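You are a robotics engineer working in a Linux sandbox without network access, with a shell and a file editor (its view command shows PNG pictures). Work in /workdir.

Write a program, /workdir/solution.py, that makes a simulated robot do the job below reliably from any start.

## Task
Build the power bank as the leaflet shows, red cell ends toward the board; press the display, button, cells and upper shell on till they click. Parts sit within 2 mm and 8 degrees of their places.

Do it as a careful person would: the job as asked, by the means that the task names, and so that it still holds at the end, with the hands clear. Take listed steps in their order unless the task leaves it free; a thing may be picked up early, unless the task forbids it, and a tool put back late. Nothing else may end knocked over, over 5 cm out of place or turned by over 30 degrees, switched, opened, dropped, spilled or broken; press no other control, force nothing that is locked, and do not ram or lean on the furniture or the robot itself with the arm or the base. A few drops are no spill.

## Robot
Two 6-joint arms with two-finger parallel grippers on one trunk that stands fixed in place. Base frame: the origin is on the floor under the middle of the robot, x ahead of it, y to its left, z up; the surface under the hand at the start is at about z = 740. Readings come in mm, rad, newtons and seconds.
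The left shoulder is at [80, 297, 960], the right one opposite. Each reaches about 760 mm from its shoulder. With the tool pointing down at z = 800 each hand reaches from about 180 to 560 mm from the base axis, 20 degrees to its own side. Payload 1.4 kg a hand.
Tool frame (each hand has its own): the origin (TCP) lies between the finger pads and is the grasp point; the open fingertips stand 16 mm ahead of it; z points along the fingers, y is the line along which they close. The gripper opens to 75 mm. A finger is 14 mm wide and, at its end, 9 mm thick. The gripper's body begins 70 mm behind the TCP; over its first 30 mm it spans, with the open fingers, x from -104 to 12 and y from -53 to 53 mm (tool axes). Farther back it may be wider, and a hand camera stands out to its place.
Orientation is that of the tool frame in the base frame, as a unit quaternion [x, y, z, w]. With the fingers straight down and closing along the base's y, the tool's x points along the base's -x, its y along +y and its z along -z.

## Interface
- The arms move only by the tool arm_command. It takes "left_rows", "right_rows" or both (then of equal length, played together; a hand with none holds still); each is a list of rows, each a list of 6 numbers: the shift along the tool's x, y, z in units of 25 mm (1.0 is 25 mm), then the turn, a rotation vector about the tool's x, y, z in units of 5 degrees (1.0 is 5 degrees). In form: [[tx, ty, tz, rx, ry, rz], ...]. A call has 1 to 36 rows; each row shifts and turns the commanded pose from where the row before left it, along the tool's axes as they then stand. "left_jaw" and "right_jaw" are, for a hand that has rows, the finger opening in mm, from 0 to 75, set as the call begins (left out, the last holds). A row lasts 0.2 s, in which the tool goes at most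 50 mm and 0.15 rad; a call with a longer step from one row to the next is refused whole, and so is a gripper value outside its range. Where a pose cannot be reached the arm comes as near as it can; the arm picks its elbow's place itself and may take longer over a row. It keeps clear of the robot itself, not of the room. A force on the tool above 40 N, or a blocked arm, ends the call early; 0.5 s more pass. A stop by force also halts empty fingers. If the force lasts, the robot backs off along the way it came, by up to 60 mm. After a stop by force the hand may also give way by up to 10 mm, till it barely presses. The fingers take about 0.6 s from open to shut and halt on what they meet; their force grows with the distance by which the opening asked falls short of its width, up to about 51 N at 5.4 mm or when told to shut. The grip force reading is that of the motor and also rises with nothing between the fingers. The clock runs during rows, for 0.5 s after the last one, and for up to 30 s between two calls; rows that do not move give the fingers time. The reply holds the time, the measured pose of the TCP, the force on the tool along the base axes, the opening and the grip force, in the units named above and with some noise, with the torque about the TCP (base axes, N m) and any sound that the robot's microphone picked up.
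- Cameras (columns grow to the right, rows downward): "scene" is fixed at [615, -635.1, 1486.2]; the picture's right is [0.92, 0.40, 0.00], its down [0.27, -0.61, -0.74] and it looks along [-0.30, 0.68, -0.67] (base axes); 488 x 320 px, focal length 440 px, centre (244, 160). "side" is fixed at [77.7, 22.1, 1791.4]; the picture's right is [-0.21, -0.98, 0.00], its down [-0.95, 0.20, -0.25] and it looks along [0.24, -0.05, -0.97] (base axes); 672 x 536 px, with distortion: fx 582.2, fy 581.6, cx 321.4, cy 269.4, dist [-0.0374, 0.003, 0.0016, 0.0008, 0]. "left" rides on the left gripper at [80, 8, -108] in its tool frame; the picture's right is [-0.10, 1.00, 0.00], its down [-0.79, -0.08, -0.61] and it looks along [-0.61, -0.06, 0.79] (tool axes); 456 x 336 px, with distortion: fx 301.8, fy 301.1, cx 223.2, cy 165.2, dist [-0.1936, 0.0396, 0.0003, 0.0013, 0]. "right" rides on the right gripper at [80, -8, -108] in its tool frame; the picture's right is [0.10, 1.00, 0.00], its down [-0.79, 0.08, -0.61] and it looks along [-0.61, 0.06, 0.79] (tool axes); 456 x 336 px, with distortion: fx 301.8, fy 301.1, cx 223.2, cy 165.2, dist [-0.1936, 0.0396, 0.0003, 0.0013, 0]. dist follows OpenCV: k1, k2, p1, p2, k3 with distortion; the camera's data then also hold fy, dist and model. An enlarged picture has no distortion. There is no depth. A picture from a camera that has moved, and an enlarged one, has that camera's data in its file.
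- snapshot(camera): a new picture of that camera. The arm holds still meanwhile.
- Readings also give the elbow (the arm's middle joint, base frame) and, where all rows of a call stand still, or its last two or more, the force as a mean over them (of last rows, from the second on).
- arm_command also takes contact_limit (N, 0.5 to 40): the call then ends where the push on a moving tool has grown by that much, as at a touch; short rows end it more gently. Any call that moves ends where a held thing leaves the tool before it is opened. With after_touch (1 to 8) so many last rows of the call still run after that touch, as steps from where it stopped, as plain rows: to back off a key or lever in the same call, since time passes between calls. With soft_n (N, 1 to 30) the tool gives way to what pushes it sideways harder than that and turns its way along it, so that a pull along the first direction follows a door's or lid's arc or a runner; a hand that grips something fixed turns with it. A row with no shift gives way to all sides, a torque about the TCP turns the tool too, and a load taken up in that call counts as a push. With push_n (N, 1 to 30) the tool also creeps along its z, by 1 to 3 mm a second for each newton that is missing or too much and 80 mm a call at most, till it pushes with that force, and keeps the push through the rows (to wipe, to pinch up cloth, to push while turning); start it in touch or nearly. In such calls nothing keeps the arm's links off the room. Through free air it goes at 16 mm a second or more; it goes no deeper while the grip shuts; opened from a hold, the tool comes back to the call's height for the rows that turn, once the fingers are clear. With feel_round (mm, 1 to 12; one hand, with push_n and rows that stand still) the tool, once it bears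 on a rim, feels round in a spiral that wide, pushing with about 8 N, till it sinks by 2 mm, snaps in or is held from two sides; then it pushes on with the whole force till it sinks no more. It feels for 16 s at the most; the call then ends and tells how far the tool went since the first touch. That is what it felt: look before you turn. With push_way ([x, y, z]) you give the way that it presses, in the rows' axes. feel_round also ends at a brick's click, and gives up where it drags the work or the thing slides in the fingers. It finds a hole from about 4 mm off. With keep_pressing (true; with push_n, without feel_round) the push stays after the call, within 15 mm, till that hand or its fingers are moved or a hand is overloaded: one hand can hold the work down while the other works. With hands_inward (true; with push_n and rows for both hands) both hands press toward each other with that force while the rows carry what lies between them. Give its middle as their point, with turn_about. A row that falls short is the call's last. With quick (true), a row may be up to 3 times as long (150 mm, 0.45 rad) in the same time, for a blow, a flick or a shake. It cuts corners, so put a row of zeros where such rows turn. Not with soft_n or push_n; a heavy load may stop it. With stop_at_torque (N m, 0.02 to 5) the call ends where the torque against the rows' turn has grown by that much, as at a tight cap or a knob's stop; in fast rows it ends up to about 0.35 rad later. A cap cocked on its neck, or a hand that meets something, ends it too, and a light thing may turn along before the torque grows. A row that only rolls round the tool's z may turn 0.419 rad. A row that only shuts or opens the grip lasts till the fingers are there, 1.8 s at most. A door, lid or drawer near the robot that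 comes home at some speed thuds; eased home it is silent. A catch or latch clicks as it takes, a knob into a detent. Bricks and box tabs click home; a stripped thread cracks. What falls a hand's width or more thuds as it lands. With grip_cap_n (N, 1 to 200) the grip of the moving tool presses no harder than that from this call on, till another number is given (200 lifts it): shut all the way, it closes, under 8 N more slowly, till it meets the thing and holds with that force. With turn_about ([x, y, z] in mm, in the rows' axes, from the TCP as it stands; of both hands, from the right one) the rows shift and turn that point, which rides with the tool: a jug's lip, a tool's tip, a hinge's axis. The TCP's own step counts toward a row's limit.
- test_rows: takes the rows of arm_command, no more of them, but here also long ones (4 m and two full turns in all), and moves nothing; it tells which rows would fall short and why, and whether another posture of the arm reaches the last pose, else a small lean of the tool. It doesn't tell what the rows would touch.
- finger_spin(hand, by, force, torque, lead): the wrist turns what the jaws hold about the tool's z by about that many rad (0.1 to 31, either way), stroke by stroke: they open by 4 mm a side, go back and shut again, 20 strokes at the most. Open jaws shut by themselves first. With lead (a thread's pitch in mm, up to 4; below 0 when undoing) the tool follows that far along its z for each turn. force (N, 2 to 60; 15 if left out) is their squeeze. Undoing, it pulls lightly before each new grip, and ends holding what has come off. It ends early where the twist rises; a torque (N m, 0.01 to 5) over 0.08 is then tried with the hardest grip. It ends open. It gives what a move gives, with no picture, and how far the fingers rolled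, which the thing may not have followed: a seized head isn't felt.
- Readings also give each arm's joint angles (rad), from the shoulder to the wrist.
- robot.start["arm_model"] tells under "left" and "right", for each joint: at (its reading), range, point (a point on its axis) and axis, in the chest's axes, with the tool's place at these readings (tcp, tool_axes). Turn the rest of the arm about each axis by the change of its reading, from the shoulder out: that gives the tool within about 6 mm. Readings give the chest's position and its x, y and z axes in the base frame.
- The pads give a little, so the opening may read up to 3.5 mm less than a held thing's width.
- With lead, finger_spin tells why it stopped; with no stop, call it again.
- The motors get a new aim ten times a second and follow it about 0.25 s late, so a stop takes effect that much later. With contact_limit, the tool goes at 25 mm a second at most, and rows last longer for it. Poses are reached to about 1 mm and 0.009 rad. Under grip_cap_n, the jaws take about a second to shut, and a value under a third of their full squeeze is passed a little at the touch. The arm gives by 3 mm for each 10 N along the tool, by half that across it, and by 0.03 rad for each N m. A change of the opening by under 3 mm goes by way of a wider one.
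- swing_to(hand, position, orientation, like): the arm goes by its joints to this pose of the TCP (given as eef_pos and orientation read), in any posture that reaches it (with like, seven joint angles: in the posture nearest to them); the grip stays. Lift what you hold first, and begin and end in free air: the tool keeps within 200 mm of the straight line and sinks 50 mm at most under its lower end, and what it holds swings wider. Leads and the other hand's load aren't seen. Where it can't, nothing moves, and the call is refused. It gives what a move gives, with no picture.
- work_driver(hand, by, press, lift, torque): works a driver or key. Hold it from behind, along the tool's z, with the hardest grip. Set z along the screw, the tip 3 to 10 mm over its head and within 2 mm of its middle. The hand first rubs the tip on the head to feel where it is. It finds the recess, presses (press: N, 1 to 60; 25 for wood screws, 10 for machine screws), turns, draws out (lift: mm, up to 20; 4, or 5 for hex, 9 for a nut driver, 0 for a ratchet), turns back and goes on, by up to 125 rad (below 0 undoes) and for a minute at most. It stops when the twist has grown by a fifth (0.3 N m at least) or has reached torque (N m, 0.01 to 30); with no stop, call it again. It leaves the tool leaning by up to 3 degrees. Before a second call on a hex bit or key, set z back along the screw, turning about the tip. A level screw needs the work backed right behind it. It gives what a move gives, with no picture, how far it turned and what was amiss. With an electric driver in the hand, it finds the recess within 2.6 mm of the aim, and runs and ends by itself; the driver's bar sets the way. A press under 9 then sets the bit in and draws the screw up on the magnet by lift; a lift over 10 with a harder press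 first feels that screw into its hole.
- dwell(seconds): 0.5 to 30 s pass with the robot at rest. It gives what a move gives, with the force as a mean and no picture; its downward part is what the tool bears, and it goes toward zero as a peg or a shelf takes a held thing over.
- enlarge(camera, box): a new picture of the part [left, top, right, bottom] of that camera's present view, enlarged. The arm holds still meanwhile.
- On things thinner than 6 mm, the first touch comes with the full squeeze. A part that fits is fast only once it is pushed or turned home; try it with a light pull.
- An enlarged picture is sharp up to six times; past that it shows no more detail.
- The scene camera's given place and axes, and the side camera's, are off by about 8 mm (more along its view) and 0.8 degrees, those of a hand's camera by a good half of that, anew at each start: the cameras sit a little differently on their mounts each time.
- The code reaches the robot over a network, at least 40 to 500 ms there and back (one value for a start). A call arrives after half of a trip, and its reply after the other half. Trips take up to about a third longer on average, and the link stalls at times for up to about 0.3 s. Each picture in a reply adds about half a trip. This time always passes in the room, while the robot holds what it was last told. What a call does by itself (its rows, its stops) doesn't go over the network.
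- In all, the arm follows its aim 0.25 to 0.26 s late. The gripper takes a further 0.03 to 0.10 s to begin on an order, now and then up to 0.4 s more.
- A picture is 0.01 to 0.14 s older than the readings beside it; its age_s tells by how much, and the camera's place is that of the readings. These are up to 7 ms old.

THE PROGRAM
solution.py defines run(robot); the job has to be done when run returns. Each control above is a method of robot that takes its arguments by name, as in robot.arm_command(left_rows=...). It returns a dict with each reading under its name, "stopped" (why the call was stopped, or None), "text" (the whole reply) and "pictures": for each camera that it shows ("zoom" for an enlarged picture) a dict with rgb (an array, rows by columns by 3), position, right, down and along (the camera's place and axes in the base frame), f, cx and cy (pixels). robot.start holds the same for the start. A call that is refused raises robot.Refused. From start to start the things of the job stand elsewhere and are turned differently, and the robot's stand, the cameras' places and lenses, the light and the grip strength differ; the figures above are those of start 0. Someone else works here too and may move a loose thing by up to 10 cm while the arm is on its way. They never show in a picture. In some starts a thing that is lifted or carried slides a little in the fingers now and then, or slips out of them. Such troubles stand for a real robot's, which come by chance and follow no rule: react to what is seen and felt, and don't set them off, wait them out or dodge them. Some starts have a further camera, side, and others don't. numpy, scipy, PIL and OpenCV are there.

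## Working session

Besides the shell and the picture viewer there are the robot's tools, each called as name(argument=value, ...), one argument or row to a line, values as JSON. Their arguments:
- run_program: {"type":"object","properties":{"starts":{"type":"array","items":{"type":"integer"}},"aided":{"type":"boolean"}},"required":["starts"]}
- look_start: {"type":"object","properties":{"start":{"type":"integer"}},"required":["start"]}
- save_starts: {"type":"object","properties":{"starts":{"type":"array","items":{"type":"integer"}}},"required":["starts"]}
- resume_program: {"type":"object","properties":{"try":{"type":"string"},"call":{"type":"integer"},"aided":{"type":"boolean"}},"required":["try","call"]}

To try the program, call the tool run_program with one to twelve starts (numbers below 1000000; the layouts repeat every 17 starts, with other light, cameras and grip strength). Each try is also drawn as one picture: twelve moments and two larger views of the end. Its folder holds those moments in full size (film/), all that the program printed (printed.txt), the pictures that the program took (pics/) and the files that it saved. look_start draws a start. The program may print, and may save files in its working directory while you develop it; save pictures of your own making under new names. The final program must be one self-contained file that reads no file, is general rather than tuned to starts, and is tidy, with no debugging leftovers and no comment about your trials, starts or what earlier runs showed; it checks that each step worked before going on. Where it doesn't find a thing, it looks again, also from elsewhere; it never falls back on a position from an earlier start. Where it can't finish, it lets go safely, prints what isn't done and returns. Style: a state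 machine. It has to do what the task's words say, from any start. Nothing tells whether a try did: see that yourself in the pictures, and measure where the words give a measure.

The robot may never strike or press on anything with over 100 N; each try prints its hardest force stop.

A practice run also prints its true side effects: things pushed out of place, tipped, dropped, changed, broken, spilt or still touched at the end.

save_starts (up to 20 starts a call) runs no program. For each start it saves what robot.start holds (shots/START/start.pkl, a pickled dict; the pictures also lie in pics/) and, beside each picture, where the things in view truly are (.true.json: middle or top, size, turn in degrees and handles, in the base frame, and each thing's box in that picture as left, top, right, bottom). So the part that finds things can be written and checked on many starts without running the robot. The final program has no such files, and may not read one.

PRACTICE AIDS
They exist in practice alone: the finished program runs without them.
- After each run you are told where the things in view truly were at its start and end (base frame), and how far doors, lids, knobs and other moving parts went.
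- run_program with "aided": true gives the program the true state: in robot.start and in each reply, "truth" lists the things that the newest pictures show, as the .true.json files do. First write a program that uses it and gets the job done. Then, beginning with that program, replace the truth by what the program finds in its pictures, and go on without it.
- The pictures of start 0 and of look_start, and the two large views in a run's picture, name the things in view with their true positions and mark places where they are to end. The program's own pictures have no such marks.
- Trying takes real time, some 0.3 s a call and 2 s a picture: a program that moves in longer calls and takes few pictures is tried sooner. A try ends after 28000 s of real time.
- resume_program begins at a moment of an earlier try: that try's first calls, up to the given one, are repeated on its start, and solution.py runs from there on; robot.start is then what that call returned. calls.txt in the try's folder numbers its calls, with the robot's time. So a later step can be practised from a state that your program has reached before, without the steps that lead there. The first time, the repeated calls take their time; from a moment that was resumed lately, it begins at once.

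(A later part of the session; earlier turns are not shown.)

```bash
cd /workdir && cat src/10_geom.py src/80_plan.py src/70_room.py
```

```text
import contextlib
import itertools
import math
from collections import Counter
from dataclasses import dataclass

import cv2
import numpy as np
from scipy.linalg import block_diag
from scipy.spatial import ConvexHull
from scipy.spatial.transform import Rotation

# ---------------------------------------------------------------------------
# Poses: 4 x 4 matrices, in mm and rad
# ---------------------------------------------------------------------------

X, Y, Z = np.eye(3)
SAME = np.eye(4)
DEG = math.pi / 180


def rot(vector):
    return cv2.Rodrigues(np.asarray(vector, float))[0]


def rotvec(matrix):
    (xx, xy, xz), (yx, yy, yz), (zx, zy, zz) = matrix[:3, :3].tolist()
    axis, cosine = (zy - yz, xz - zx, yx - xy), xx + yy + zz - 1
    if cosine < -1.8:
        return Rotation.from_matrix(matrix[:3, :3]).as_rotvec()
    sine = math.hypot(*axis) + 1e-300
    return np.array(axis) * (math.atan2(sine, cosine) / sine)


def pose(position=(0, 0, 0), rotation=np.eye(3)):
    T = SAME.copy()
    T[:3, :3] = rotation
    T[:3, 3] = position
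    return T


def shift(x=0.0, y=0.0, z=0.0):
    return pose((x, y, z))


def turn(axis, angle):
    return pose(rotation=rot(np.asarray(axis, float) * angle))


def inv(T):
    return pose(-T[:3, :3].T @ T[:3, 3], T[:3, :3].T)


def apply(T, points):
    return np.asarray(points, float) @ T[:3, :3].T + T[:3, 3]


def twist(T):
    """A pose as six numbers: its shift and its rotation vector."""
    return np.concatenate([T[:3, 3], rotvec(T)])


def untwist(six):
    return pose(six[:3], rot(six[3:]))


def unit(vector):
    return np.asarray(vector, float) / np.linalg.norm(vector)


def wrap(angle):
    return (angle + math.pi) % (2 * math.pi) - math.pi


def heading(vector):
    return math.atan2(vector[1], vector[0])


def angle_between(a, b):
    return math.acos(np.clip(unit(a) @ unit(b), -1, 1))


def rotation_onto(a, b):
    """The least rotation that takes direction a to direction b."""
    axis = np.cross(a, b)
    size = np.linalg.norm(axis)
    return rot(axis / size * angle_between(a, b)) if size > 1e-9 else np.eye(3)


def distance(A, B):
    return float(np.linalg.norm(A[:3, 3] - B[:3, 3]))


# ---------------------------------------------------------------------------
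# Planning: which hand takes a part how, and whether it must be set down on the way
# ---------------------------------------------------------------------------

LEAN_IN, LEAN_OUT = -38 * DEG, 45 * DEG
TIP_CORNERS = FINGERTIP + np.outer(both(FINGER_WIDTH / 2), X)
CARRY_HEIGHT = BENCH_TOP + 45
HOME = np.array([300.0, 0.0])
AWKWARD, HOPELESS = 8.0, 100.0


def workable(poses, width, floor):
    """Hand poses with their lean limited and their fingertips kept off the floor, and what that costs."""
    lean = np.arctan2(-poses[:, 2, 0], -poses[:, 2, 2])
    excess = lean - np.clip(lean, LEAN_IN, LEAN_OUT)
    upright = np.tile(np.eye(4), (len(poses), 1, 1))
    upright[:, :3, :3] = Rotation.from_rotvec(np.outer(excess, Y)).as_matrix()
    poses = poses @ shift(*FINGERTIP) @ upright @ shift(*-FINGERTIP)
    lowest = (poses[:, 2, :3] @ TIP_CORNERS.T).min(1) + poses[:, 2, 3] - np.abs(poses[:, 2, 1]) * (width / 2 + FINGER_THICKNESS + 3)
    rise = np.clip(floor + 0.8 - lowest, 0, None)
    poses[:, 2, 3] += rise
    fine = (np.abs(excess) < 12 * DEG) & (np.abs(poses[:, 2, 1]) < 0.4) & (rise < 6)
    return poses, np.where(fine, rise / 6 + 3 * np.abs(excess), np.inf)


@dataclass
class Move:
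    thing: Thing
    arm: Arm
    grasp: Grasp
    turn: np.ndarray        # the turn of the part, leaving it alike, that goes with the grasp
    aside: np.ndarray       # where to set it down if it does not go into the shell
    direct: bool
    cost: float


class Planner:
    def __init__(self, world, room):
        self.world, self.room = world, room
        self.grudges = Counter()

    def clearance(self, *without):
        return Clearance(self.room, [thing for thing in self.world.things if thing.known and thing not in without
                                     and thing.carrier not in (*without, *self.world.arms)])

    def grasp_costs(self, clearance, kind, rests):
        """For each pose of a part at rest, each arm and each grasp: the cost of that hand pose."""
        floors = np.array([apply(T, kind.shape.points)[:, 2].min() for T in rests])
        costs = np.full((len(rests), 2, len(kind.grasps)), np.inf)
        for number, grasp in enumerate(kind.grasps):
            poses, cost = workable(rests @ grasp.G, grasp.width, floors)
            some = np.flatnonzero(np.isfinite(cost))
            for side, arm in enumerate(self.world.arms if len(some) else ()):
                costs[some, side, number] = 1 + grasp.cost + cost[some] + clearance.cost(arm, poses[some], grasp.width)
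        return costs

    def seat_costs(self, clearance, kind, seats):
        """As grasp_costs, for putting a part into its seat."""
        costs = np.full((len(seats), 2, len(kind.grasps)), np.inf)
        for number, grasp in enumerate(kind.grasps):
            for side, arm in enumerate(self.world.arms if grasp.fits else ()):
                costs[:, side, number] = 1 + clearance.cost(arm, seats @ grasp.G, grasp.width)
        return costs

    def resting_places(self, clearance, kind, faces):
        """Poses in which a part could be set down on bare bench, at places spread about the middle."""
        bare = self.room.bench & (clearance.wide <= BENCH_TOP)
        spots = np.array([(x, y, BENCH_TOP) for x in range(240, 521, 20) for y in range(-300, 321, 20)])
        edge = np.linspace(kind.shape.corners, kind.shape.corners[::-1], 15).reshape(-1, 3)
        edge = np.vstack([edge, kind.shape.points])
        places = []
        for face, yaw in itertools.product(faces, np.arange(12) * 30 * DEG):
            T = kind.resting(face, (0, 0, 0), yaw)
            fits = spots[bare[cells_of(spots[:, None] + apply(T, edge))].all(1)]
            for wish in itertools.product((290, 370, 440), (-200, -70, 70, 200)):
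                if len(fits):
                    places.append(pose(fits[np.linalg.norm(fits[:, :2] - wish, axis=1).argmin()]) @ T)
        return np.unique(np.reshape(places, (-1, 4, 4)), axis=0)

    def can_seat(self, arm, hand, width):
        """Whether an arm can take this pose over the shell."""
        loads = self.world.riders(arm)
        return self.clearance(self.world.shell, *loads).cost(arm, hand[None], width)[0] < AWKWARD + 12

    def shell_costs(self, poses, steps):
        """For poses of the lower shell: the cost of the hardest of these steps."""
        clearance = Clearance(self.room, [])
        return np.max([self.seat_costs(clearance, kind, poses @ seat).min((1, 2)) for kind, seat in steps], 0)

    def plan(self, things, steps):
        """The first move on the cheapest way to bring one of these parts into the seat of the first step.

        For the lower shell: to a place at which all the steps can be done.
        """
        kind, shell = things[0].kind, self.world.shell
        upright = all(kind.face_down(thing.pose()) is kind.faces[0] for thing in things)
        clearance = self.clearance(*things[:1] if len(things) == 1 else ())
        places = self.resting_places(clearance, kind, kind.faces[:1] if upright else kind.faces)
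        costs = self.grasp_costs(clearance, kind, places) + 1
        if kind is LOWER:
            finish, resting = np.full(costs.shape[1:], np.inf), 10 * self.shell_costs(places, steps)
        else:
            finish = self.seat_costs(self.clearance(shell, *things), kind, (shell.pose() @ steps[0][1])[None])[0]
            resting = np.full(len(places), np.inf)
        for _ in range(4):
            onward = costs + resting[:, None, None]
            held = np.minimum(finish, onward.min(0, initial=np.inf))
            resting = np.minimum(resting, (costs + held).min((1, 2)))
        moves = []
        for thing in things:
            picks = self.grasp_costs(self.clearance(thing), kind, thing.pose() @ np.array(kind.turns))
            grudges = [[self.grudges[thing, arm, grasp] for grasp in kind.grasps] for arm in self.world.arms]
            total = picks + held + grudges
            alike, side, number = np.unravel_index(total.argmin(), total.shape)
            ways = onward[:, side, number]
            moves.append(Move(thing, self.world.arms[side], kind.grasps[number], kind.turns[alike],
                              places[ways.argmin()] if np.isfinite(ways).any() else thing.pose() @ kind.turns[alike],
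                              bool(finish[side, number] <= held[side, number]), total.min()))
        return min(moves, key=lambda move: move.cost)

    def routes(self, arm, goal):
        """Ways from where a hand is to a goal, the best first: up, across by the joints, and down; some of them bowed."""
        start, clearance = arm.pose(), self.clearance()
        load = np.vstack([TIP_CORNERS, *(apply(thing.node.value, thing.kind.shape.corners)
                                         for thing in self.world.riders(arm))])
        first, last = joints_for(start, arm.sign), joints_for(goal, arm.sign)
        shares = np.linspace(0, 1, 2 + int(np.abs((last - first) * (18, 14, 12, 10, 9, 9)).max()))
        level = np.array([tool_at(first + share * (last - first), arm.sign) for share in shares])
        lowest = (level[:, 2, :3] @ np.vstack([load, CAMERA_POINTS, BODY_POINTS]).T).min(1)
        level[:, 2, 3] = np.maximum(start[2, 3] + shares * (goal[2, 3] - start[2, 3]), CARRY_HEIGHT - lowest)
        bow = np.sqrt(np.sin(math.pi * shares).clip(0))
        homeward = HOME - level[:, :2, 3]
        homeward /= np.maximum(np.linalg.norm(homeward, axis=1, keepdims=True), 100)
        routes = []
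        for pull, lift in itertools.product((0, 50, 110), (0, 60)):
            path = level.copy()
            path[:, :3, 3] += bow[:, None] * np.c_[pull * homeward, np.full(len(path), lift)]
            cost = clearance.body_cost(path, load) + np.minimum(clearance.reach_cost(arm, path), 3)
            routes.append((cost.max() + cost.mean() + (pull + lift) / 100, len(routes), path))
        for _, _, path in sorted(routes):
            yield [T for A, B in zip([start, *path], [*path, goal]) for T in between(A, B)]


# ---------------------------------------------------------------------------
# The room about the hands: a map of heights
# ---------------------------------------------------------------------------

GRID = 2.0
MAP_X, MAP_Y = np.arange(0, 900, GRID), np.arange(-640, 640, GRID)
MAP_CELLS = np.stack(np.meshgrid(MAP_X, MAP_Y, indexing="ij"), -1)
BEAM_FRONT, BEAM_TOP, COLUMN_RADIUS, COLUMN_TOP = 168.0, 835.0, 122.0, 1100.0


def cells_of(points):
    rows = np.clip(((points[..., 0] - MAP_X[0]) / GRID + 0.5).astype(np.int32), 0, len(MAP_X) - 1)
    return rows, np.clip(((points[..., 1] - MAP_Y[0]) / GRID + 0.5).astype(np.int32), 0, len(MAP_Y) - 1)


def disc(radius):
    return cv2.getStructuringElement(cv2.MORPH_ELLIPSE, (2 * round(radius / GRID) + 1,) * 2)


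def finger_points(width):
    """Points on both fingers' faces, close together at the tips."""
    points = []
    for z in (16, 12, 8, 3, -4, -12, -24, -38, -52):
        back, thick = min(-FINGER_WIDTH / 2, 0.9 * z - 19), np.interp(z, (-66, -14), (31, FINGER_THICKNESS))
        for x in np.linspace(back, FINGER_WIDTH / 2, 4 if z > 0 else 5):
            points += [(x, sign * (width / 2 + y), z) for sign in (1, -1) for y in (0, thick)]
    return np.array(points)


BODY_POINTS = np.array([(x, y, z) for z in (-70, -100, -170) for x in np.linspace(-104, 12, 6)
                        for y in np.linspace(-53, 53, 5) if z == -70 or x in (-104, 12) or abs(y) == 53])
CAMERA_POINTS = np.vstack([apply(camera_mount(sign), box(0, both(21), both(21), (-24, 3))[1]) for sign in (1, -1)])


class Room:
    """Where the hand cameras have seen bare bench or mat. All else beyond the bench's near edge counts as tall."""

    def __init__(self):
        self.views, self.drawn = [], False
        self.bench = np.zeros(MAP_CELLS.shape[:2], bool)
        self.ground = np.full(MAP_CELLS.shape[:2], BENCH_TOP, np.float32)
        self.inside = np.full(MAP_CELLS.shape[:2], -100, np.float32)

    def add(self, arm, picture):
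        """Keeps a picture, with the readings from which its camera's pose follows."""
        hidden = picture.covered(hand_shapes(arm), 9)
        label = np.select([hidden, picture.suits(BENCH) > 0.1, picture.suits(MAT) > 0.1, picture.tone[..., 0] > -0.6],
                          [0, 1, 2, 3], 4)
        self.views.append((arm, arm.joints, picture, np.uint8(label)))

    def draw(self):
        cells = np.dstack([MAP_CELLS, np.full(MAP_CELLS.shape[:2], BENCH_TOP)])
        seen = np.zeros((5, *MAP_CELLS.shape[:2]), bool)
        for arm, joints, picture, label in self.views:
            picture.eye = tool_at(joints + arm.bend(joints), arm.sign) @ arm.mount.value
            found = cv2.remap(label, np.float32(picture.project(cells)), None, cv2.INTER_NEAREST)
            seen |= found == np.arange(5)[:, None, None]
        bench, mat = (cv2.morphologyEx(np.uint8(mask), cv2.MORPH_OPEN, disc(8)) for mask in seen[1:3])
        count, labels, sizes, _ = cv2.connectedComponentsWithStats(cv2.morphologyEx(mat, cv2.MORPH_CLOSE, disc(16)))
        mat = np.zeros_like(mat)
        if count > 1:
            largest = np.argwhere(labels == 1 + sizes[1:, cv2.CC_STAT_AREA].argmax())
            cv2.fillConvexPoly(mat, cv2.convexHull(np.int32(largest[:, ::-1])), 1)
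        free = cv2.morphologyEx(bench | mat, cv2.MORPH_CLOSE, disc(44)) > 0
        shares = np.linspace(0.3, 1, 40)[:, None, None, None]
        behind = free[cells_of(MAP_CELLS * shares)].any(0)
        tall = cv2.morphologyEx(np.uint8(~free & (behind | seen[3])), cv2.MORPH_OPEN, disc(16))
        self.inside = GRID * (cv2.distanceTransform(tall, cv2.DIST_L2, 5) - cv2.distanceTransform(1 - tall, cv2.DIST_L2, 5))
        self.drawn = True
        self.bench = (cv2.erode(bench, disc(8)) > 0) & (cv2.dilate(mat, disc(8)) == 0)
        self.ground = np.float32(BENCH_TOP + MAT_THICKNESS * cv2.erode(mat, disc(6)))


class Clearance:
    """Rates hand poses against the room and some things in it."""

    def __init__(self, room, things):
        self.room = room
        tops, solids = np.zeros_like(room.ground), []
        for thing in things:
            T = thing.pose()
            solids += [apply(T, points) for _, points in thing.kind.solids]
        for points in sorted(solids, key=lambda points: points[:, 2].max()):
            cv2.fillConvexPoly(tops, cv2.convexHull(np.stack(cells_of(points)[::-1], -1)), points[:, 2].max())
        self.near, self.wide = (cv2.dilate(tops, disc(radius)) for radius in (2, 12))
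        self.wide = np.maximum(self.wide, room.ground)

    def reach_cost(self, arm, poses):
        """Low where the arm has room to move about these poses, endless where it cannot take them."""
        joints = joints_for(poses, arm.sign)
        readings = joints - arm.offsets.value
        spare = np.minimum(readings - JOINT_LOW, JOINT_HIGH - readings).min(-1)
        possible = (spare > 0) & (joints[..., 2] > JOINT_LOW[2]) & (poses[..., 1, 3] * arm.sign > -140)
        return np.where(possible, np.clip(1 - spare / 0.2, 0, 1) ** 2, np.inf)

    def body_cost(self, poses, load=np.zeros((0, 3))):
        """The cost of how near the gripper's body, its camera and a load come to the bench, the robot and tall things.

        Tall things may lean back, as a card that stands there does, so a high point may reach over them at a price.
        """
        points = np.vstack([CAMERA_POINTS, BODY_POINTS, load]) @ poses[:, :3, :3].transpose(0, 2, 1) + poses[:, None, :3, 3]
        where, height = cells_of(points), points[..., 2] - BENCH_TOP
        inside = self.room.inside[where]
        low = (points[..., 2] - self.wide[where])[:, :points.shape[1] - len(load)].min(1)
        fouls = np.maximum((inside - 0.33 * height + 8).max(1), 1 - low)
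        column = np.hypot(points[..., 0] - SHOULDER[0], np.abs(points[..., 1]) - SHOULDER[1])
        robot = np.maximum(BEAM_FRONT - points[..., 0], COLUMN_RADIUS - column)
        robot[:, :len(CAMERA_POINTS)] -= 58 * (points[:, :len(CAMERA_POINTS), 2] > BEAM_TOP)
        fouls = np.maximum(fouls, np.minimum(robot, COLUMN_TOP - points[..., 2]).max(1))
        return np.where(fouls > 0, 50 + fouls, 0) + np.clip(inside.max(1) + 25, 0, None) / 15

    def finger_cost(self, poses, width):
        """The cost of how near the fingers come to other things while they open from this width."""
        cost = 0.0
        for opening, price in ((width + 3, 6.0), (width + 8, 3.0), (width + 16, 0.5)):
            points = finger_points(min(opening, OPEN)) @ poses[:, :3, :3].transpose(0, 2, 1) + poses[:, None, :3, 3]
            cost = cost + price * (points[..., 2] < self.near[cells_of(points)] + 2).any(1)
        return cost

    def cost(self, arm, poses, width):
        cost = self.reach_cost(arm, poses) + self.reach_cost(arm, shift(z=50) @ poses) + 2 * (1 + poses[:, 2, 2])
        some = np.flatnonzero(np.isfinite(cost))
        for part in np.array_split(some, 1 + len(some) // 2000):
            cost[part] += self.body_cost(poses[part]) + self.finger_cost(poses[part], width)
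        return cost
```

```bash
cd /workdir && cat src/90_job.py
```

```text
# ---------------------------------------------------------------------------
# The job, as a state machine: each state is a method that returns the next one
# ---------------------------------------------------------------------------

GRIP_FORCE = 20.0
HOVER = 7.0
SEAT_TOLERANCE = 1.5
PARK, PARK_LEAN = (300, 295, 1160), 48 * DEG
# Rounds of poses from which the left hand looks over the bench: position, yaw and lean. The right hand mirrors them.
SURVEYS = ((((260, 170, 1000), 0, -6), ((390, 170, 1000), 0, 0), ((465, 150, 1000), 0, 16)),
           (((290, 40, 970), -25, -8), ((270, 280, 970), 15, -8), ((410, 270, 980), 10, 6), ((430, 30, 980), -20, 8)),
           (((300, 150, 930), 30, 0), ((330, 300, 950), -20, 0), ((420, 140, 950), 25, 10), ((340, 0, 930), -45, 0)))
# Where a part does not go in, it is tried so many mm off along the tool's x and y.
NUDGES = ((0, 0), (0, 0), (1, 0), (-1, 0), (0, 0.8), (0, -0.8), (2, 0), (-2, 0))


def parked(arm):
    return hand_pose(np.multiply(PARK, (1, arm.sign, 1)), 0, PARK_LEAN)


class NoWay(Blocked):
    """A move was not begun, as the arm could not have followed it."""


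class Dropped(Exception):
    """The part has left the fingers."""


class Job:
    def __init__(self, robot):
        self.robot, self.world, self.room = robot, World(robot), Room()
        self.finder, self.planner = Finder(self.world), Planner(self.world, self.room)
        self.shell, self.seated = self.world.shell, self.world.seated
        self.busy = None        # the arm that is out over the bench
        self.move = None
        self.tries = Counter()
        self.trouble = None

    def run(self):
        state = self.start
        while state is not None:
            try:
                state = state()
            except (Blocked, Dropped, self.robot.Refused) as trouble:
                print(f"Interrupted: {trouble}")
                stops = self.count("stop")
                state = self.recover if stops < 12 else self.stop("the arms are stopped again and again") if stops < 15 else None

    # -- Helpers --------------------------------------------------------------

    def count(self, what):
        """Counts a try of something in the present step; gives the number of tries before it."""
        self.tries[len(self.seated), what] += 1
        return self.tries[len(self.seated), what] - 1

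    def stop(self, reason):
        self.trouble = reason
        return self.finish

    def holding(self):
        return self.move is not None and self.move.thing.carrier is self.move.arm

    def missing(self):
        """The kinds that the present step needs and of which none is known to be anywhere."""
        return [kind for kind in (LOWER, STEPS[len(self.seated)][0]) if not any(t.known for t in self.world.loose(kind))]

    def seat(self, height=0.0):
        return self.shell.pose() @ shift(z=height) @ STEPS[len(self.seated)][1]

    def hand_for(self, T):
        """The pose of the hand that holds its part at T."""
        return T @ inv(self.move.thing.node.value)

    def grip_pose(self, clear=None):
        """The hand's pose for the planned grasp, or over it with the fingertips so far clear of the part."""
        thing, grasp = self.move.thing, self.move.grasp
        heights = thing.points()[:, 2]
        T = workable((thing.pose() @ grasp.G)[None], grasp.width, heights.min())[0][0]
        return T if clear is None else shift(z=heights.max() + clear - apply(T, TIP_CORNERS)[:, 2].min()) @ T

    def park(self):
        if self.busy is not None:
            self.travel(self.busy, parked(self.busy))
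        self.busy = None

    def travel(self, arm, goal, width=None):
        if self.busy is not arm:
            self.park()
        self.busy = arm
        ways = ([arm.aim(T) for T in route] for route in self.planner.routes(arm, goal))
        way = next(filter(arm.can_follow, ways), None)
        if way is None:
            raise NoWay(f"the {arm.side} arm finds no way")
        arm.send(way + way[-1:], **({} if width is None else {arm.side + "_jaw": float(min(width, OPEN))}))

    def look_from(self, arm, view):
        self.travel(arm, view, None if self.world.riders(arm) else OPEN)
        picture = arm.picture()
        if not arm.knows_fingers and not self.world.riders(arm):
            self.world.find_fingers(arm, picture)
            tips = apply(arm.pose(), box(0, (0, 6), both(42), (-14, 16))[1])
            arm.knows_fingers = self.world.find_fingers(arm, arm.picture(tips, 3))
        self.room.add(arm, picture)
        self.finder.spot(arm, picture)

    def align(self, wanted, look, points, tolerance):
        """Settles the hand on the pose wanted() till, after look(), these points of the hand are near enough."""
        arm = self.move.arm
        for attempt in range(12):
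            arm.settle(wanted())
            if not look():
                return False
            error = np.linalg.norm((apply(arm.pose(), points) - apply(wanted(), points))[:, :2], axis=1).max()
            note("align", attempt, error, twist(inv(wanted()) @ arm.pose()))
            arm.retrim(1.0 if error > 3 else max(1 / (1 + 0.7 * attempt), 0.35))
            if error < tolerance * (1 + attempt / 6):
                return True
        return False

    def release_height(self):
        """How far over its seat the part has to be let go, for the fingertips to clear what is in the shell."""
        across = self.move.arm.width / 2 + np.arange(1, FINGER_THICKNESS + 1.5)
        tips = [FINGERTIP + (x, y, 0) for x in np.linspace(*both(FINGER_WIDTH / 2), 15) for y in (*across, *-across)]
        tips = apply(inv(self.shell.pose()) @ self.hand_for(self.seat()), tips)
        sky = tips[0] + 1e5 * Z
        sunk = (1 - self.world.whole_shape(self.shell).cast(sky, tips - sky)[0].min()) * 1e5
        return max(self.move.thing.kind.release, sunk)

    def see_load(self, picture=None):
        """Feels and looks whether the part is still held as it was; tells whether it can go into the shell so."""
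        thing, arm, grasp = self.move.thing, self.move.arm, self.move.grasp
        if arm.width < grasp.width - 3.5:
            raise Dropped(f"the {thing.kind.name} slipped out")
        seen = picture is not None and self.world.measure(arm, thing, picture, 6)
        if not (seen or self.world.see(arm, thing) or self.world.see(arm, thing, 16)):
            return False
        slid = apply(inv(thing.node.value), FINGERTIP) - apply(grasp.G, FINGERTIP)
        note("in hand", slid, rotvec(thing.node.value @ grasp.G) / DEG, self.release_height() if self.move.direct else "")
        return (self.move.direct and np.abs(slid).max() < 6 and np.linalg.norm(rotvec(thing.node.value @ grasp.G)) < 0.3
                and self.release_height() < thing.kind.entry - 2.5)

    def see_load_and_seat(self):
        thing, arm = self.move.thing, self.move.arm
        around = apply(self.seat(), box(0, both(32), both(32), (0, 10))[1])
        picture = arm.picture(np.vstack([around, thing.points()]), 6)
        return self.see_load(picture) and self.world.measure(arm, self.shell, picture, 4)

    def let_go(self, play):
        thing, arm = self.move.thing, self.move.arm
        arm.jaws(arm.width + 1 + 2 * play)
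        thing.hand_to(None)
        thing.loosen(2, 0.1, 1)
        self.rise()

    def rise(self):
        """Lifts the empty fingers straight out, then opens them to clear the view."""
        arm = self.move.arm
        arm.move_down(-24, 4)
        arm.jaws(OPEN)

    def shun(self):
        """Makes the next plan prefer another grasp or hand."""
        self.planner.grudges[self.move.thing, self.move.arm, self.move.grasp] += 1.5
        return self.choose

    # -- States ---------------------------------------------------------------

    def start(self):
        for arm in self.world.arms:
            self.busy = arm
            arm.swing(parked(arm))
        self.busy = None
        return self.survey

    def survey(self):
        """Looks over the whole bench; later, only till what is missing has been found."""
        first = not self.room.drawn
        number = 0 if first else self.count("survey")
        if number > 2 * len(SURVEYS):
            return self.stop(f"the {self.missing()[0].name} was not found")
        for arm in sorted(self.world.arms, key=lambda arm: arm is not self.busy):
            for position, yaw, lean in SURVEYS[number % len(SURVEYS)]:
                view = hand_pose(np.multiply(position, (1, arm.sign, 1)), yaw * arm.sign * DEG, lean * DEG)
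                if first or self.missing() and self.planner.clearance().cost(arm, view[None], OPEN)[0] < HOPELESS / 2:
                    with contextlib.suppress(NoWay):
                        self.look_from(arm, view)
        self.room.draw()
        return self.choose

    def choose(self):
        steps = STEPS[len(self.seated):]
        if not steps:
            return self.finish
        if self.missing() or not self.room.drawn:
            return self.survey
        if self.holding():
            return self.carry
        kind = steps[0][0]
        if self.count("plan") > 20:
            return self.stop(f"the {kind.name} did not go in")
        if self.planner.shell_costs(self.shell.pose()[None], steps)[0] > AWKWARD and self.count("shift") < 5:
            kind = LOWER
        things = [thing for thing in self.world.loose(kind) if thing.known]
        inside = [thing for thing in things if (np.abs(apply(inv(self.shell.pose()), thing.middle())) < (98, 30, 60)).all()]
        self.move = self.planner.plan(inside or things, steps)
        note("MOVE", kind.name, self.move.arm.side, kind.grasps.index(self.move.grasp), self.move.direct, self.move.cost)
        if self.move.cost > HOPELESS:
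            return self.stop(f"the {kind.name} is out of reach")
        thing = self.move.thing
        self.world.belief.assign(thing.node, lambda: thing.node.value @ self.move.turn)
        return self.approach

    def approach(self):
        thing, arm, planned = self.move.thing, self.move.arm, self.grip_pose()
        self.travel(arm, self.grip_pose(40), self.move.grasp.width + 36)
        if not self.finder.confirm(arm, thing):
            return self.shun if self.count("doubt") else self.choose
        return self.grip if distance(planned, self.grip_pose()) < 10 else self.choose

    def grip(self):
        thing, arm, grasp = self.move.thing, self.move.arm, self.move.grasp
        if not self.align(lambda: self.grip_pose(HOVER), lambda: self.world.see(arm, thing), [FINGERTIP], 1.4):
            return self.shun
        arm.jaws(grasp.width + 9)
        left = arm.lower_to(self.grip_pose()[2, 3])
        note("at grip", twist(inv(self.grip_pose()) @ arm.pose()))
        if left < 3:
            arm.jaws(0, GRIP_FORCE)
        note("width", arm.width)
        if abs(arm.width + 1 - grasp.width) > 2.5:
            arm.jaws(max(grasp.width, arm.width) + 9)
            thing.loosen(3, 0.15, 0.5)
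            self.rise()
            return self.shun
        thing.hand_to(arm)
        across = np.abs(grasp.G[:3, 1])
        self.world.belief.loosen(thing.node, np.r_[0.4 + 3 * across, 0.15 - 0.13 * across])

        def off_centre():
            D = thing.node.value @ grasp.G
            return np.array([apply(D, FINGERTIP)[1], D[1, 0], D[1, 2]])

        self.world.belief.observe(off_centre, np.diag(np.array([0.15, 0.008, 0.015]) ** -2))
        arm.move_down(-30, 5)
        return self.carry

    def carry(self):
        """Brings the part over its seat, if it can go in as it is held."""
        thing, arm = self.move.thing, self.move.arm
        if not (self.see_load() and self.count("carry") < 12
                and self.planner.can_seat(arm, self.hand_for(self.seat()), self.move.grasp.width)):
            return self.set_aside
        self.travel(arm, self.hand_for(self.seat(thing.kind.entry + 35)) @ shift(y=40 * (thing.kind is UPPER)))
        if not self.world.see(arm, self.shell, 10):
            self.finder.lose(arm, self.shell)
            return self.choose
        return self.insert

    def set_aside(self):
        """Sets the part down on bare bench, to take it anew."""
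        thing, arm, place = self.move.thing, self.move.arm, self.move.aside

        def down(height=0.0):
            T = workable(self.hand_for(place)[None], self.move.grasp.width, BENCH_TOP)[0][0]
            points = np.vstack([apply(thing.node.value, thing.kind.shape.points), TIP_CORNERS])
            return shift(z=BENCH_TOP + height - apply(T, points)[:, 2].min()) @ T

        self.travel(arm, down(40))
        self.see_load()
        arm.settle(down(14))
        arm.retrim()
        arm.lower_to(down(-1)[2, 3])
        self.let_go(6)
        if self.trouble:
            return self.finish
        thing.rest(Ground())
        if self.finder.confirm(arm, thing):
            note("set aside", twist(inv(place) @ thing.pose()))
        return self.choose

    def insert(self):
        thing, arm, kind = self.move.thing, self.move.arm, self.move.thing.kind
        nudge = shift(*NUDGES[self.tries[len(self.seated), "miss"] % len(NUDGES)])
        corners = apply(thing.node.value, kind.shape.corners)

        def over(aside=0.0):
            return self.hand_for(self.seat(kind.entry + HOVER)) @ nudge @ shift(y=aside)

        if kind is UPPER:
            # It hides the lower shell, so the hand lines up beside it and goes the rest of the way by its readings.
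            aligned = (self.align(lambda: over(32), self.see_load_and_seat, corners, 2.5)
                       and self.align(over, self.see_load, corners, 1.0))
        else:
            aligned = self.align(over, self.see_load_and_seat, corners, 0.7)
        if not aligned:
            return self.carry
        arm.clicked, release = False, self.release_height()
        left = arm.lower_to(self.hand_for(self.seat(release))[2, 3])
        note("down", left, twist(inv(self.seat()) @ thing.pose()), arm.push, arm.clicked)
        if kind.click and not kind.release:
            arm.press(min(kind.click, 15), self.hand_for(self.seat(-3))[2, 3])
            note("pressed", twist(inv(self.seat()) @ thing.pose()), arm.clicked)
        if not arm.clicked and apply(inv(self.seat(release)), thing.pose()[:3, 3])[2] > 2.5:
            arm.move_down(-kind.entry - HOVER, 4)
            return self.set_aside if self.count("miss") % 5 == 4 else self.insert
        self.let_go(kind.play)
        return self.inspect

    def inspect(self):
        thing, arm, kind = self.move.thing, self.move.arm, self.move.thing.kind
        seat = STEPS[len(self.seated)][1]
        error = self.world.seat_error(arm, thing, seat) if kind is not UPPER else 0.0
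        note("INSPECT", kind.name, error, twist(inv(seat) @ thing.node.value), arm.clicked)
        if arm.clicked if kind.click else error < SEAT_TOLERANCE:
            thing.put(seat, self.shell, np.zeros(6))
            self.seated[len(self.seated)] = thing
            return self.choose
        if error < 6 and self.count("press") % 3 < 2:
            return self.press
        thing.hand_to(None)
        if error == math.inf:
            self.finder.lose(arm, thing)
        return self.choose

    def press(self):
        """Presses on the part with the fingertips."""
        thing, arm, kind = self.move.thing, self.move.arm, self.move.thing.kind
        top = np.array([*apply(self.move.grasp.G, FINGERTIP)[:2], kind.shape.high[2]])
        T = self.seat() @ pose(top, self.move.grasp.G[:3, :3]) @ shift(*-FINGERTIP)
        proud = max(apply(thing.pose(), top)[2] - apply(self.seat(), top)[2], 0)
        arm.jaws(6 if kind in (CELL, UPPER) else 1)
        self.align(lambda: shift(z=proud + HOVER) @ T, lambda: True, [FINGERTIP], 1.0)
        arm.lower_to(T[2, 3] + 1)
        arm.press(kind.click or 7, T[2, 3] - 4)
        note("fingertips", twist(inv(T) @ arm.pose()), arm.clicked)
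        self.rise()
        return self.inspect

    def recover(self):
        arm = self.busy
        if arm is not None:
            dropped = self.holding() and self.move.arm is arm and arm.width < self.move.grasp.width - 3.5
            if dropped:
                self.move.thing.hand_to(None)
            arm.back_off()
            if dropped:
                arm.jaws(OPEN)
                self.finder.lose(arm, self.move.thing)
            elif self.move is not None:
                self.move.direct = False
                self.shun()
        return self.finish if self.trouble else self.choose

    def finish(self):
        if self.holding():
            return self.set_aside
        self.park()
        if self.trouble:
            left = ", ".join(kind.name for kind, _ in STEPS[len(self.seated):])
            print(f"Not done, as {self.trouble}. Still to be fitted: {left}.")
        else:
            print("The power bank is built.")


def run(robot):
    Job(robot).run()
```

```bash
cd /workdir && cat src/50_arm.py src/23_kinds.py
```

```text
# ---------------------------------------------------------------------------
# The arms. Joints: azimuth, shoulder, elbow, wrist pitch, wrist tilt, roll
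# ---------------------------------------------------------------------------

SHOULDER = np.array([60.0, 300.0, 960.0])
SHOULDER_OUT, UPPER_ARM, FOREARM, FOREARM_BEND, WRIST_LINK = 20.0, 264.0, 252.2, 0.2402, 74.0
WRIST_IN_TOOL = np.array([-44.05, 0.0, -166.3])
JOINT_LOW = np.array([-2.4, -1.45, 0.5, -1.45, -1.4, -1.95])
JOINT_HIGH = np.array([2.4, 1.95, 2.95, 1.45, 1.4, 1.95])
JOINT_DRAG = np.array([0, 0.013, 0.010, 0.010, 0, 0])
DITHER = np.array([0.02, 0, 0, 0, 0.035, 0.04])
PLAY = np.array([1.2, 1.2, 1.2, 0.005, 0.005, 0.005])
SETTLE_DROP = 25.0
CLEAR_HEIGHT = 870.0
OPEN = 75.0


def hand_pose(position, yaw=0.0, lean=0.0):
    """Fingers down and the camera toward the robot; a lean above zero points the fingers away from the camera."""
    return pose(position) @ turn(Z, yaw) @ turn(Y, math.pi - lean)


def tool_at(joints, sign):
    azimuth, shoulder, elbow, wrist, tilt, roll = joints.tolist()
    fore, pitch = shoulder + elbow - FOREARM_BEND, shoulder + elbow + wrist
    out = SHOULDER_OUT + UPPER_ARM * math.sin(shoulder) + FOREARM * math.sin(fore) + WRIST_LINK * math.sin(pitch)
    up = UPPER_ARM * math.cos(shoulder) + FOREARM * math.cos(fore) + WRIST_LINK * math.cos(pitch)
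    axes = rot((0, 0, azimuth)) @ rot((0, pitch, 0)) @ rot((tilt, 0, 0)) @ rot((0, 0, roll))
    centre = SHOULDER * (1, sign, 1) + (out * math.cos(azimuth), out * math.sin(azimuth), up)
    return pose(centre - axes @ WRIST_IN_TOOL, axes)


def joints_for(T, sign):
    """The joints that bring the tool to a pose, or as near as the stretched arm comes; for one pose or many."""
    x, z = T[..., :3, 0], T[..., :3, 2]
    centre = T[..., :3, 3] + T[..., :3, :3] @ WRIST_IN_TOOL - SHOULDER * (1, sign, 1)
    azimuth = np.arctan2(centre[..., 1], centre[..., 0])
    c, s = np.cos(azimuth), np.sin(azimuth)
    pitch = np.arctan2(z[..., 0] * c + z[..., 1] * s, z[..., 2]) % (2 * math.pi)
    tilt = np.arcsin(np.clip(z[..., 0] * s - z[..., 1] * c, -1, 1))
    out = np.hypot(centre[..., 0], centre[..., 1]) - SHOULDER_OUT - WRIST_LINK * np.sin(pitch)
    up = centre[..., 2] - WRIST_LINK * np.cos(pitch)
    bend = np.arccos(np.clip((out ** 2 + up ** 2 - UPPER_ARM ** 2 - FOREARM ** 2) / (2 * UPPER_ARM * FOREARM), -1, 1))
    shoulder = np.arctan2(out, up) - np.arctan2(FOREARM * np.sin(bend), UPPER_ARM + FOREARM * np.cos(bend))
    elbow = bend + FOREARM_BEND
    unrolled = np.stack([np.cos(pitch) * c, np.cos(pitch) * s, -np.sin(pitch)], -1)
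    roll = np.arctan2((np.cross(unrolled, x) * z).sum(-1), (unrolled * x).sum(-1))
    return np.stack([azimuth, shoulder, elbow, pitch - shoulder - elbow, tilt, roll], -1)


def camera_mount(sign):
    position = np.array([80.0, 8.0 * sign, -108.0])
    along = unit(-4 * Z - position)
    right = unit(np.cross(along, Z))
    return pose(position, np.c_[right, np.cross(along, right), along])


def between(A, B, step=30.0, angle=0.12):
    """Poses on the straight way from A to B, B included."""
    way, swing = B[:3, 3] - A[:3, 3], rotvec(inv(A) @ B)
    count = max(1, math.ceil(max(np.linalg.norm(way) / step, np.linalg.norm(swing) / angle)))
    return [pose(A[:3, 3] + way * k / count, A[:3, :3] @ rot(swing * k / count)) for k in range(1, count + 1)]


class Blocked(Exception):
    """A move was stopped on its way."""


class Arm:
    """One arm with its hand camera. Its methods take true poses; `command` is what the robot has been told."""

    def __init__(self, robot, belief, side):
        self.robot, self.belief, self.side = robot, belief, side
        self.sign = 1 if side == "left" else -1
        self.lens = robot.start["pictures"][side]
        self.size = np.array(np.shape(self.lens["rgb"])[1::-1])
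        self.offsets = belief.add(np.zeros(6), [0.025, 0.025, 0.025, 0.04, 0.04, 0.045])
        self.sag = belief.add(np.zeros(4), [0.02, 0.02, 0.02, 0.03])
        self.play = belief.add(np.eye(4), PLAY)
        self.mount = belief.add(camera_mount(self.sign), [3.5, 3.5, 5, 0.005, 0.005, 0.005])
        self.balance = self.trim = self.joints = None
        self.clicked = self.knows_fingers = False
        self.take(robot.start)
        self.command = tool_at(self.joints, self.sign)

    def take(self, reply):
        """Takes in a reply's readings. The farther the arm has gone, the less holds of what was known of its play."""
        a = reply[self.side + "_joint angles"]
        joints = np.array([-self.sign * a[0], a[1], a[3], a[4], self.sign * (math.pi / 2 - a[5]), -self.sign * a[6]])
        if self.joints is not None:
            keep = math.exp(-np.linalg.norm((joints - self.joints) * (4, 4, 3, 2, 2, 1)))
            self.play.value = untwist(keep * twist(self.play.value))
            self.belief.loosen(self.play, PLAY * math.sqrt(1.08 - keep ** 2), keep)
        self.joints, self.width, self.push = joints, reply[self.side + "_width"], reply[self.side + "_force"][2]
        self.listen(reply)

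    def listen(self, reply):
        heard = " ".join(line for line in reply["text"].splitlines() if line.startswith("heard"))
        self.clicked |= "snap" in heard or "click" in heard

    def bend(self, joints):
        """By how much the true joints differ from their readings."""
        _, shoulder, elbow, wrist, tilt, _ = joints.tolist()
        hand = 0.5 * math.sin(shoulder + elbow + wrist)
        fore = hand + 0.85 * math.sin(shoulder + elbow - FOREARM_BEND) - 0.7
        levers = np.array([fore + 0.9 * math.sin(shoulder) - 0.5, fore, hand, 0.3 * math.sin(tilt)])
        return self.offsets.value + np.r_[0, self.sag.value * levers, 0]

    def pose(self):
        return tool_at(self.joints + self.bend(self.joints), self.sign) @ self.play.value

    def eye(self):
        return self.pose() @ self.mount.value

    def aim(self, T, sinking=0, lead=None):
        """The command for a true pose, with what friction takes while the tool sinks (1), rises (-1) or rests (0)."""
        joints = joints_for(T, self.sign)
        if lead is None:
            lead = -self.bend(joints) if self.trim is None else self.trim
        drag = JOINT_DRAG * np.tanh((joints_for(shift(z=-1) @ T, self.sign) - joints) / 4e-4)
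        return tool_at(np.clip(joints + lead + sinking * drag, JOINT_LOW - 0.04, JOINT_HIGH + 0.04), self.sign)

    def lead(self):
        """How far the command lies from where the joints truly are."""
        return joints_for(self.command, self.sign) - joints_for(self.pose(), self.sign)

    def retrim(self, gain=1.0):
        """After settling, learns how far the command has to lie from where the tool is to be."""
        self.trim = self.lead() if self.trim is None else self.trim + gain * (self.lead() - self.trim)

    def rows(self, commands):
        steps = [twist(inv(A) @ B) for A, B in zip([self.command, *commands], commands)]
        return {self.side + "_rows": (steps / np.repeat([25, 5 * DEG], 3)).tolist()}

    def can_follow(self, commands):
        some = commands[::-1 - len(commands) // 36][::-1]
        return "every row is in reach" in self.robot.test_rows(**self.rows(some))["text"]

    def send(self, commands, **options):
        steps = []
        for T in commands:
            steps += between(steps[-1] if steps else self.command, T, 40, 0.145)
        for first in range(0, len(steps), 36):
            some = steps[first:first + 36]
            reply = self.robot.arm_command(**self.rows(some), **options)
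            self.command = some[-1]
            self.take(reply)
            if reply["stopped"] or "out of reach" in reply["text"]:
                raise Blocked(f"the {self.side} arm was stopped: {reply['stopped'] or 'out of reach'}")

    def swing(self, T):
        """Goes to a pose in free air by the joints; the command is then known exactly again."""
        self.command = self.aim(T)
        self.take(self.robot.swing_to(hand=self.side, position=self.command[:3, 3].tolist(),
                                      orientation=Rotation.from_matrix(self.command[:3, :3]).as_quat().tolist()))

    def back_off(self):
        """After a stop, at which the robot has changed its command: rises clear and finds the command again."""
        self.command = tool_at(self.joints, self.sign)
        rise = np.clip(CLEAR_HEIGHT - self.pose()[2, 3], 0, 60)
        with contextlib.suppress(Blocked):
            self.send([shift(z=rise * share) @ self.command for share in (0.1, 0.3, 0.6, 1, 1)])
        self.swing(self.pose())

    def settle(self, T):
        """Comes down onto a pose, swaying less and less, so that friction leaves the arm alike each time.

        Like all fine moves, it ends with the strain taken off the joints, which would else creep on.
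        """
        rests = 1 - np.arange(25) / 24
        sinking = [joints_for(self.aim(shift(z=SETTLE_DROP * rest) @ T, 1), self.sign) for rest in rests]
        sways = [tool_at(joints + DITHER * rests[k] * (-1) ** (k // 2), self.sign) for k, joints in enumerate(sinking)]
        self.send(sways + 2 * sways[-1:] + [self.aim(T)])

    def move_down(self, depth, step=2.5):
        """Goes on straight down from a settled pose, or, for a depth below zero, straight up."""
        here, lead = self.pose(), self.lead()
        goal = shift(z=-depth) @ here
        path = [self.aim(T, math.copysign(1, depth), lead) for T in [here] + between(here, goal, step)]
        self.send(path + 2 * path[-1:] + [self.aim(goal, 0, lead)])

    def lower_to(self, height):
        """Goes down till the tool is at this height or something holds it back; gives the mm that are left."""
        top, sent = self.pose()[2, 3], 0.0
        while (left := self.pose()[2, 3] - height) > 0.8 and sent - (top - height - left) < 8:
            step = left - 2 if left > 6 else max(left, 1.5)
            self.move_down(step)
            sent += step
        return left

    def press(self, force, lowest):
        """Pushes down till a click is heard, the force is reached or the tool has sunk too far; then eases off."""
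        lead = self.lead()
        command = self.aim(self.pose(), 1, lead)
        for depth in np.arange(3, 3 * force, 3):
            if self.clicked or self.push > force or self.pose()[2, 3] < lowest:
                break
            self.send([shift(z=-depth) @ command] * 2)
        self.send(between(self.command, self.aim(self.pose(), 0, lead), 8))

    def jaws(self, width, force=200):
        self.send([self.command], **{self.side + "_jaw": float(np.clip(width, 0, OPEN))}, grip_cap_n=force)

    def pixels(self, points):
        """Where points lie in the camera's own, distorted view, in shares of its width and height."""
        local = apply(inv(self.eye()), points)
        flat = np.clip(local[:, :2] / np.maximum(local[:, 2:], 20), -1, 1)
        square = (flat ** 2).sum(1, keepdims=True)
        k1, k2 = self.lens.get("dist", np.zeros(2))[:2]
        return ((self.lens["cx"], self.lens["cy"]) + self.lens["f"] * flat * (1 + k1 * square + k2 * square ** 2)) / self.size

    def picture(self, points=None, margin=0.0):
        """A new picture, enlarged so far that it just shows these points and so many mm about them."""
        middle, share = np.full(2, 0.5), 1.0
        if points is not None:
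            pad = margin * self.lens["f"] / max(np.median(apply(inv(self.eye()), points)[:, 2]), 20) / self.size
            low, high = np.clip(self.pixels(points).min(0) - pad, 0, 1), np.clip(self.pixels(points).max(0) + pad, 0, 1)
            share = max((high - low).max(), 0.2)
            middle = np.clip((low + high) / 2, share / 2, 1 - share / 2)
        frame = np.rint(np.r_[(middle - share / 2) * self.size, (middle + share / 2) * self.size]).astype(int)
        reply = self.robot.enlarge(camera=self.side, box=frame.tolist())
        self.listen(reply)
        data = reply["pictures"]["zoom"]
        if self.balance is None:
            self.balance = bench_tone(data["rgb"])
        return Picture(data, USUAL_BENCH_TONE if self.balance is None else self.balance, self.eye())


# ---------------------------------------------------------------------------
# The parts: how they can lie, how they are held and where they belong
# ---------------------------------------------------------------------------

FINGERTIP = np.array([0.0, 0.0, 16.0])
FINGER_WIDTH, FINGER_THICKNESS = 14.0, 9.0
HALF_TURNS = (SAME, turn(Z, math.pi))


@dataclass(eq=False)
class Grasp:
    G: np.ndarray       # the tool in the part's frame
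    width: float
    fits: bool          # whether the part can go into the shell in this grasp
    cost: float


def grasps(tips, closing, width, way=-Z, fits=True, cost=0.0):
    """The two grasps, half a turn apart, that bring the fingertips to a point of the part."""
    frames = [np.c_[np.cross(y, way), y, way] for y in (closing, -closing)]
    return [Grasp(pose(tips - axes @ FINGERTIP, axes), width, fits, cost) for axes in frames]


def pinches(point, closing, width, past=3.0, cost=0.0):
    """Grasps from all round a closing axis, with the fingertips so many mm past a point of the part."""
    ways = [rot(closing * angle) @ (X if abs(closing[2]) > 0.5 else -Z) for angle in np.arange(24) * 15 * DEG]
    return [grasp for way in ways for grasp in grasps(point + past * way, closing, width, way, False, cost)]


@dataclass(eq=False)
class Kind:
    name: str
    solids: list
    colour: int                 # the colour by which it is sought
    grasps: list
    faces: tuple = (-Z,)        # its directions that can point down while it rests, upright first
    turns: tuple = (SAME,)      # the turns that leave it alike
    spin: int = None            # the axis about which it is round
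    marks: tuple = ()           # round places on its top or its foot: middle, radius and whether it is a hole
    number: int = 1
    entry: float = 0.0          # how far over its seat it begins to touch the shell
    release: float = 0.0        # how far over its seat it is let go, at the least
    play: float = 4.0           # how far each finger can draw back from it there
    click: float = 0.0          # how hard it may be pressed for its click, in N; 0 where it has none

    def __post_init__(self):
        self.shape = Shape(self.solids)

    def face_down(self, T):
        return min(self.faces, key=lambda face: T[2, :3] @ face)

    def resting(self, face, point, yaw):
        """Its pose on a face, with its middle over a point of the surface."""
        T = turn(Z, yaw) @ pose(rotation=rotation_onto(face, -Z) if face[2] < 0.9 else rot(math.pi * X))
        middle, foot = apply(T, self.shape.middle), apply(T, self.shape.points)[:, 2].min()
        return pose(np.asarray(point) - (middle[0], middle[1], foot)) @ T


LOWER = Kind("lower shell", LOWER_SOLIDS, WHITE, grasps((0, 0, 2), Y, 48.7, fits=False))
TORCH = Kind("torch", TORCH_SOLIDS, YELLOW,
             grasps((0, 0, 12), X, 9) + grasps((0, 0, 12), Y, 28, cost=0.3)
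             + pinches((0, 0, 8.5), X, 9) + pinches((0, 0, 8.5), Y, 28) + pinches((0, 0, 8.5), Z, 17),
             faces=(-Z, Z, X, -X, Y, -Y), entry=13, release=1.5)
BAR = Kind("contact bar", BAR_SOLIDS, BLACK,
           grasps((0, 0, 11), X, 5) + grasps((0, 0, 11.5), Y, 41, cost=0.3)
           + pinches((0, 0, 8), X, 5) + pinches((0, 0, 8), Y, 41) + pinches((0, 0, 8), Z, 16),
           faces=(-Z, Z, X, Y), turns=HALF_TURNS, entry=11, release=1.5)
BOARD = Kind("board", BOARD_SOLIDS, GREEN,
             grasps((6, 0, 3.2), Y, 14)
             + [g for g in pinches((6.5, 0, 6), Y, 14) + pinches((1.9, -3, 5.5), X, 23.4, cost=0.3) if g.G[2, 2] < -0.6]
             + pinches((0, 0, 0.7), Y, 40, cost=1.0),
             faces=(-Z, Z, X), entry=10, release=1, play=2.5)
DISPLAY = Kind("display", DISPLAY_SOLIDS, BLUE,
               grasps((0, 0, 9.8), X, 11) + grasps((0, 0, 8), Y, 22, cost=0.3)
               + pinches((0, 0, 7), X, 11) + pinches((0, 0, 7), Y, 22) + pinches((0, 0, 7), Z, 14),
               faces=(-Z, Z, X, Y), turns=HALF_TURNS, entry=8, click=12)
BUTTON = Kind("button", BUTTON_SOLIDS, RED,
              grasps((0, 0, 9), X, 8.9) + pinches((0, 0, 7.5), Y, 8.9),
              faces=(-Z, Z, X), turns=tuple(turn(Z, a) for a in np.arange(12) * 30 * DEG), spin=2,
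              marks=(((0, 0, 15), 2.4, False), ((0, 0, 0), 2.4, True)), entry=6, click=12)
CELL = Kind("cell", CELL_SOLIDS, PURPLE,
            grasps((0, 0, -2), Y, 18.4) + pinches((0, 0, 0), Y, 18.4, 4) + pinches((0, 0, 0), X, 65, cost=0.5),
            spin=0, number=4, entry=16, release=4, play=1.8, click=18)
UPPER = Kind("upper shell", UPPER_SOLIDS, GREY,
             grasps((0, 0, 7), Y, 48.3) + pinches((0, 0, 8), Y, 48.3),
             marks=(((69.3, 13, 16), 5.8, True), ((-69.3, -13, 16), 5.8, False)), entry=17, click=28)
KINDS = (LOWER, UPPER, BOARD, TORCH, CELL, DISPLAY, BAR, BUTTON)

# The leaflet's steps: each part with its seat in the lower shell, whose x points to the board.
STEPS = ((TORCH, shift(-85.5, 0, 2.4)), (BAR, shift(-9.4, 0, 2.3)), (BOARD, shift(76.5, 0, 5)),
         (DISPLAY, shift(69.3, -7.1, 7)), (BUTTON, shift(69.3, 13, 9.5)),
         *((CELL, shift(x, y, 11.7)) for x in (-45.1, 26.5) for y in (-11.1, 11.1)),
         (UPPER, shift(0, 0, 7.3)))
```

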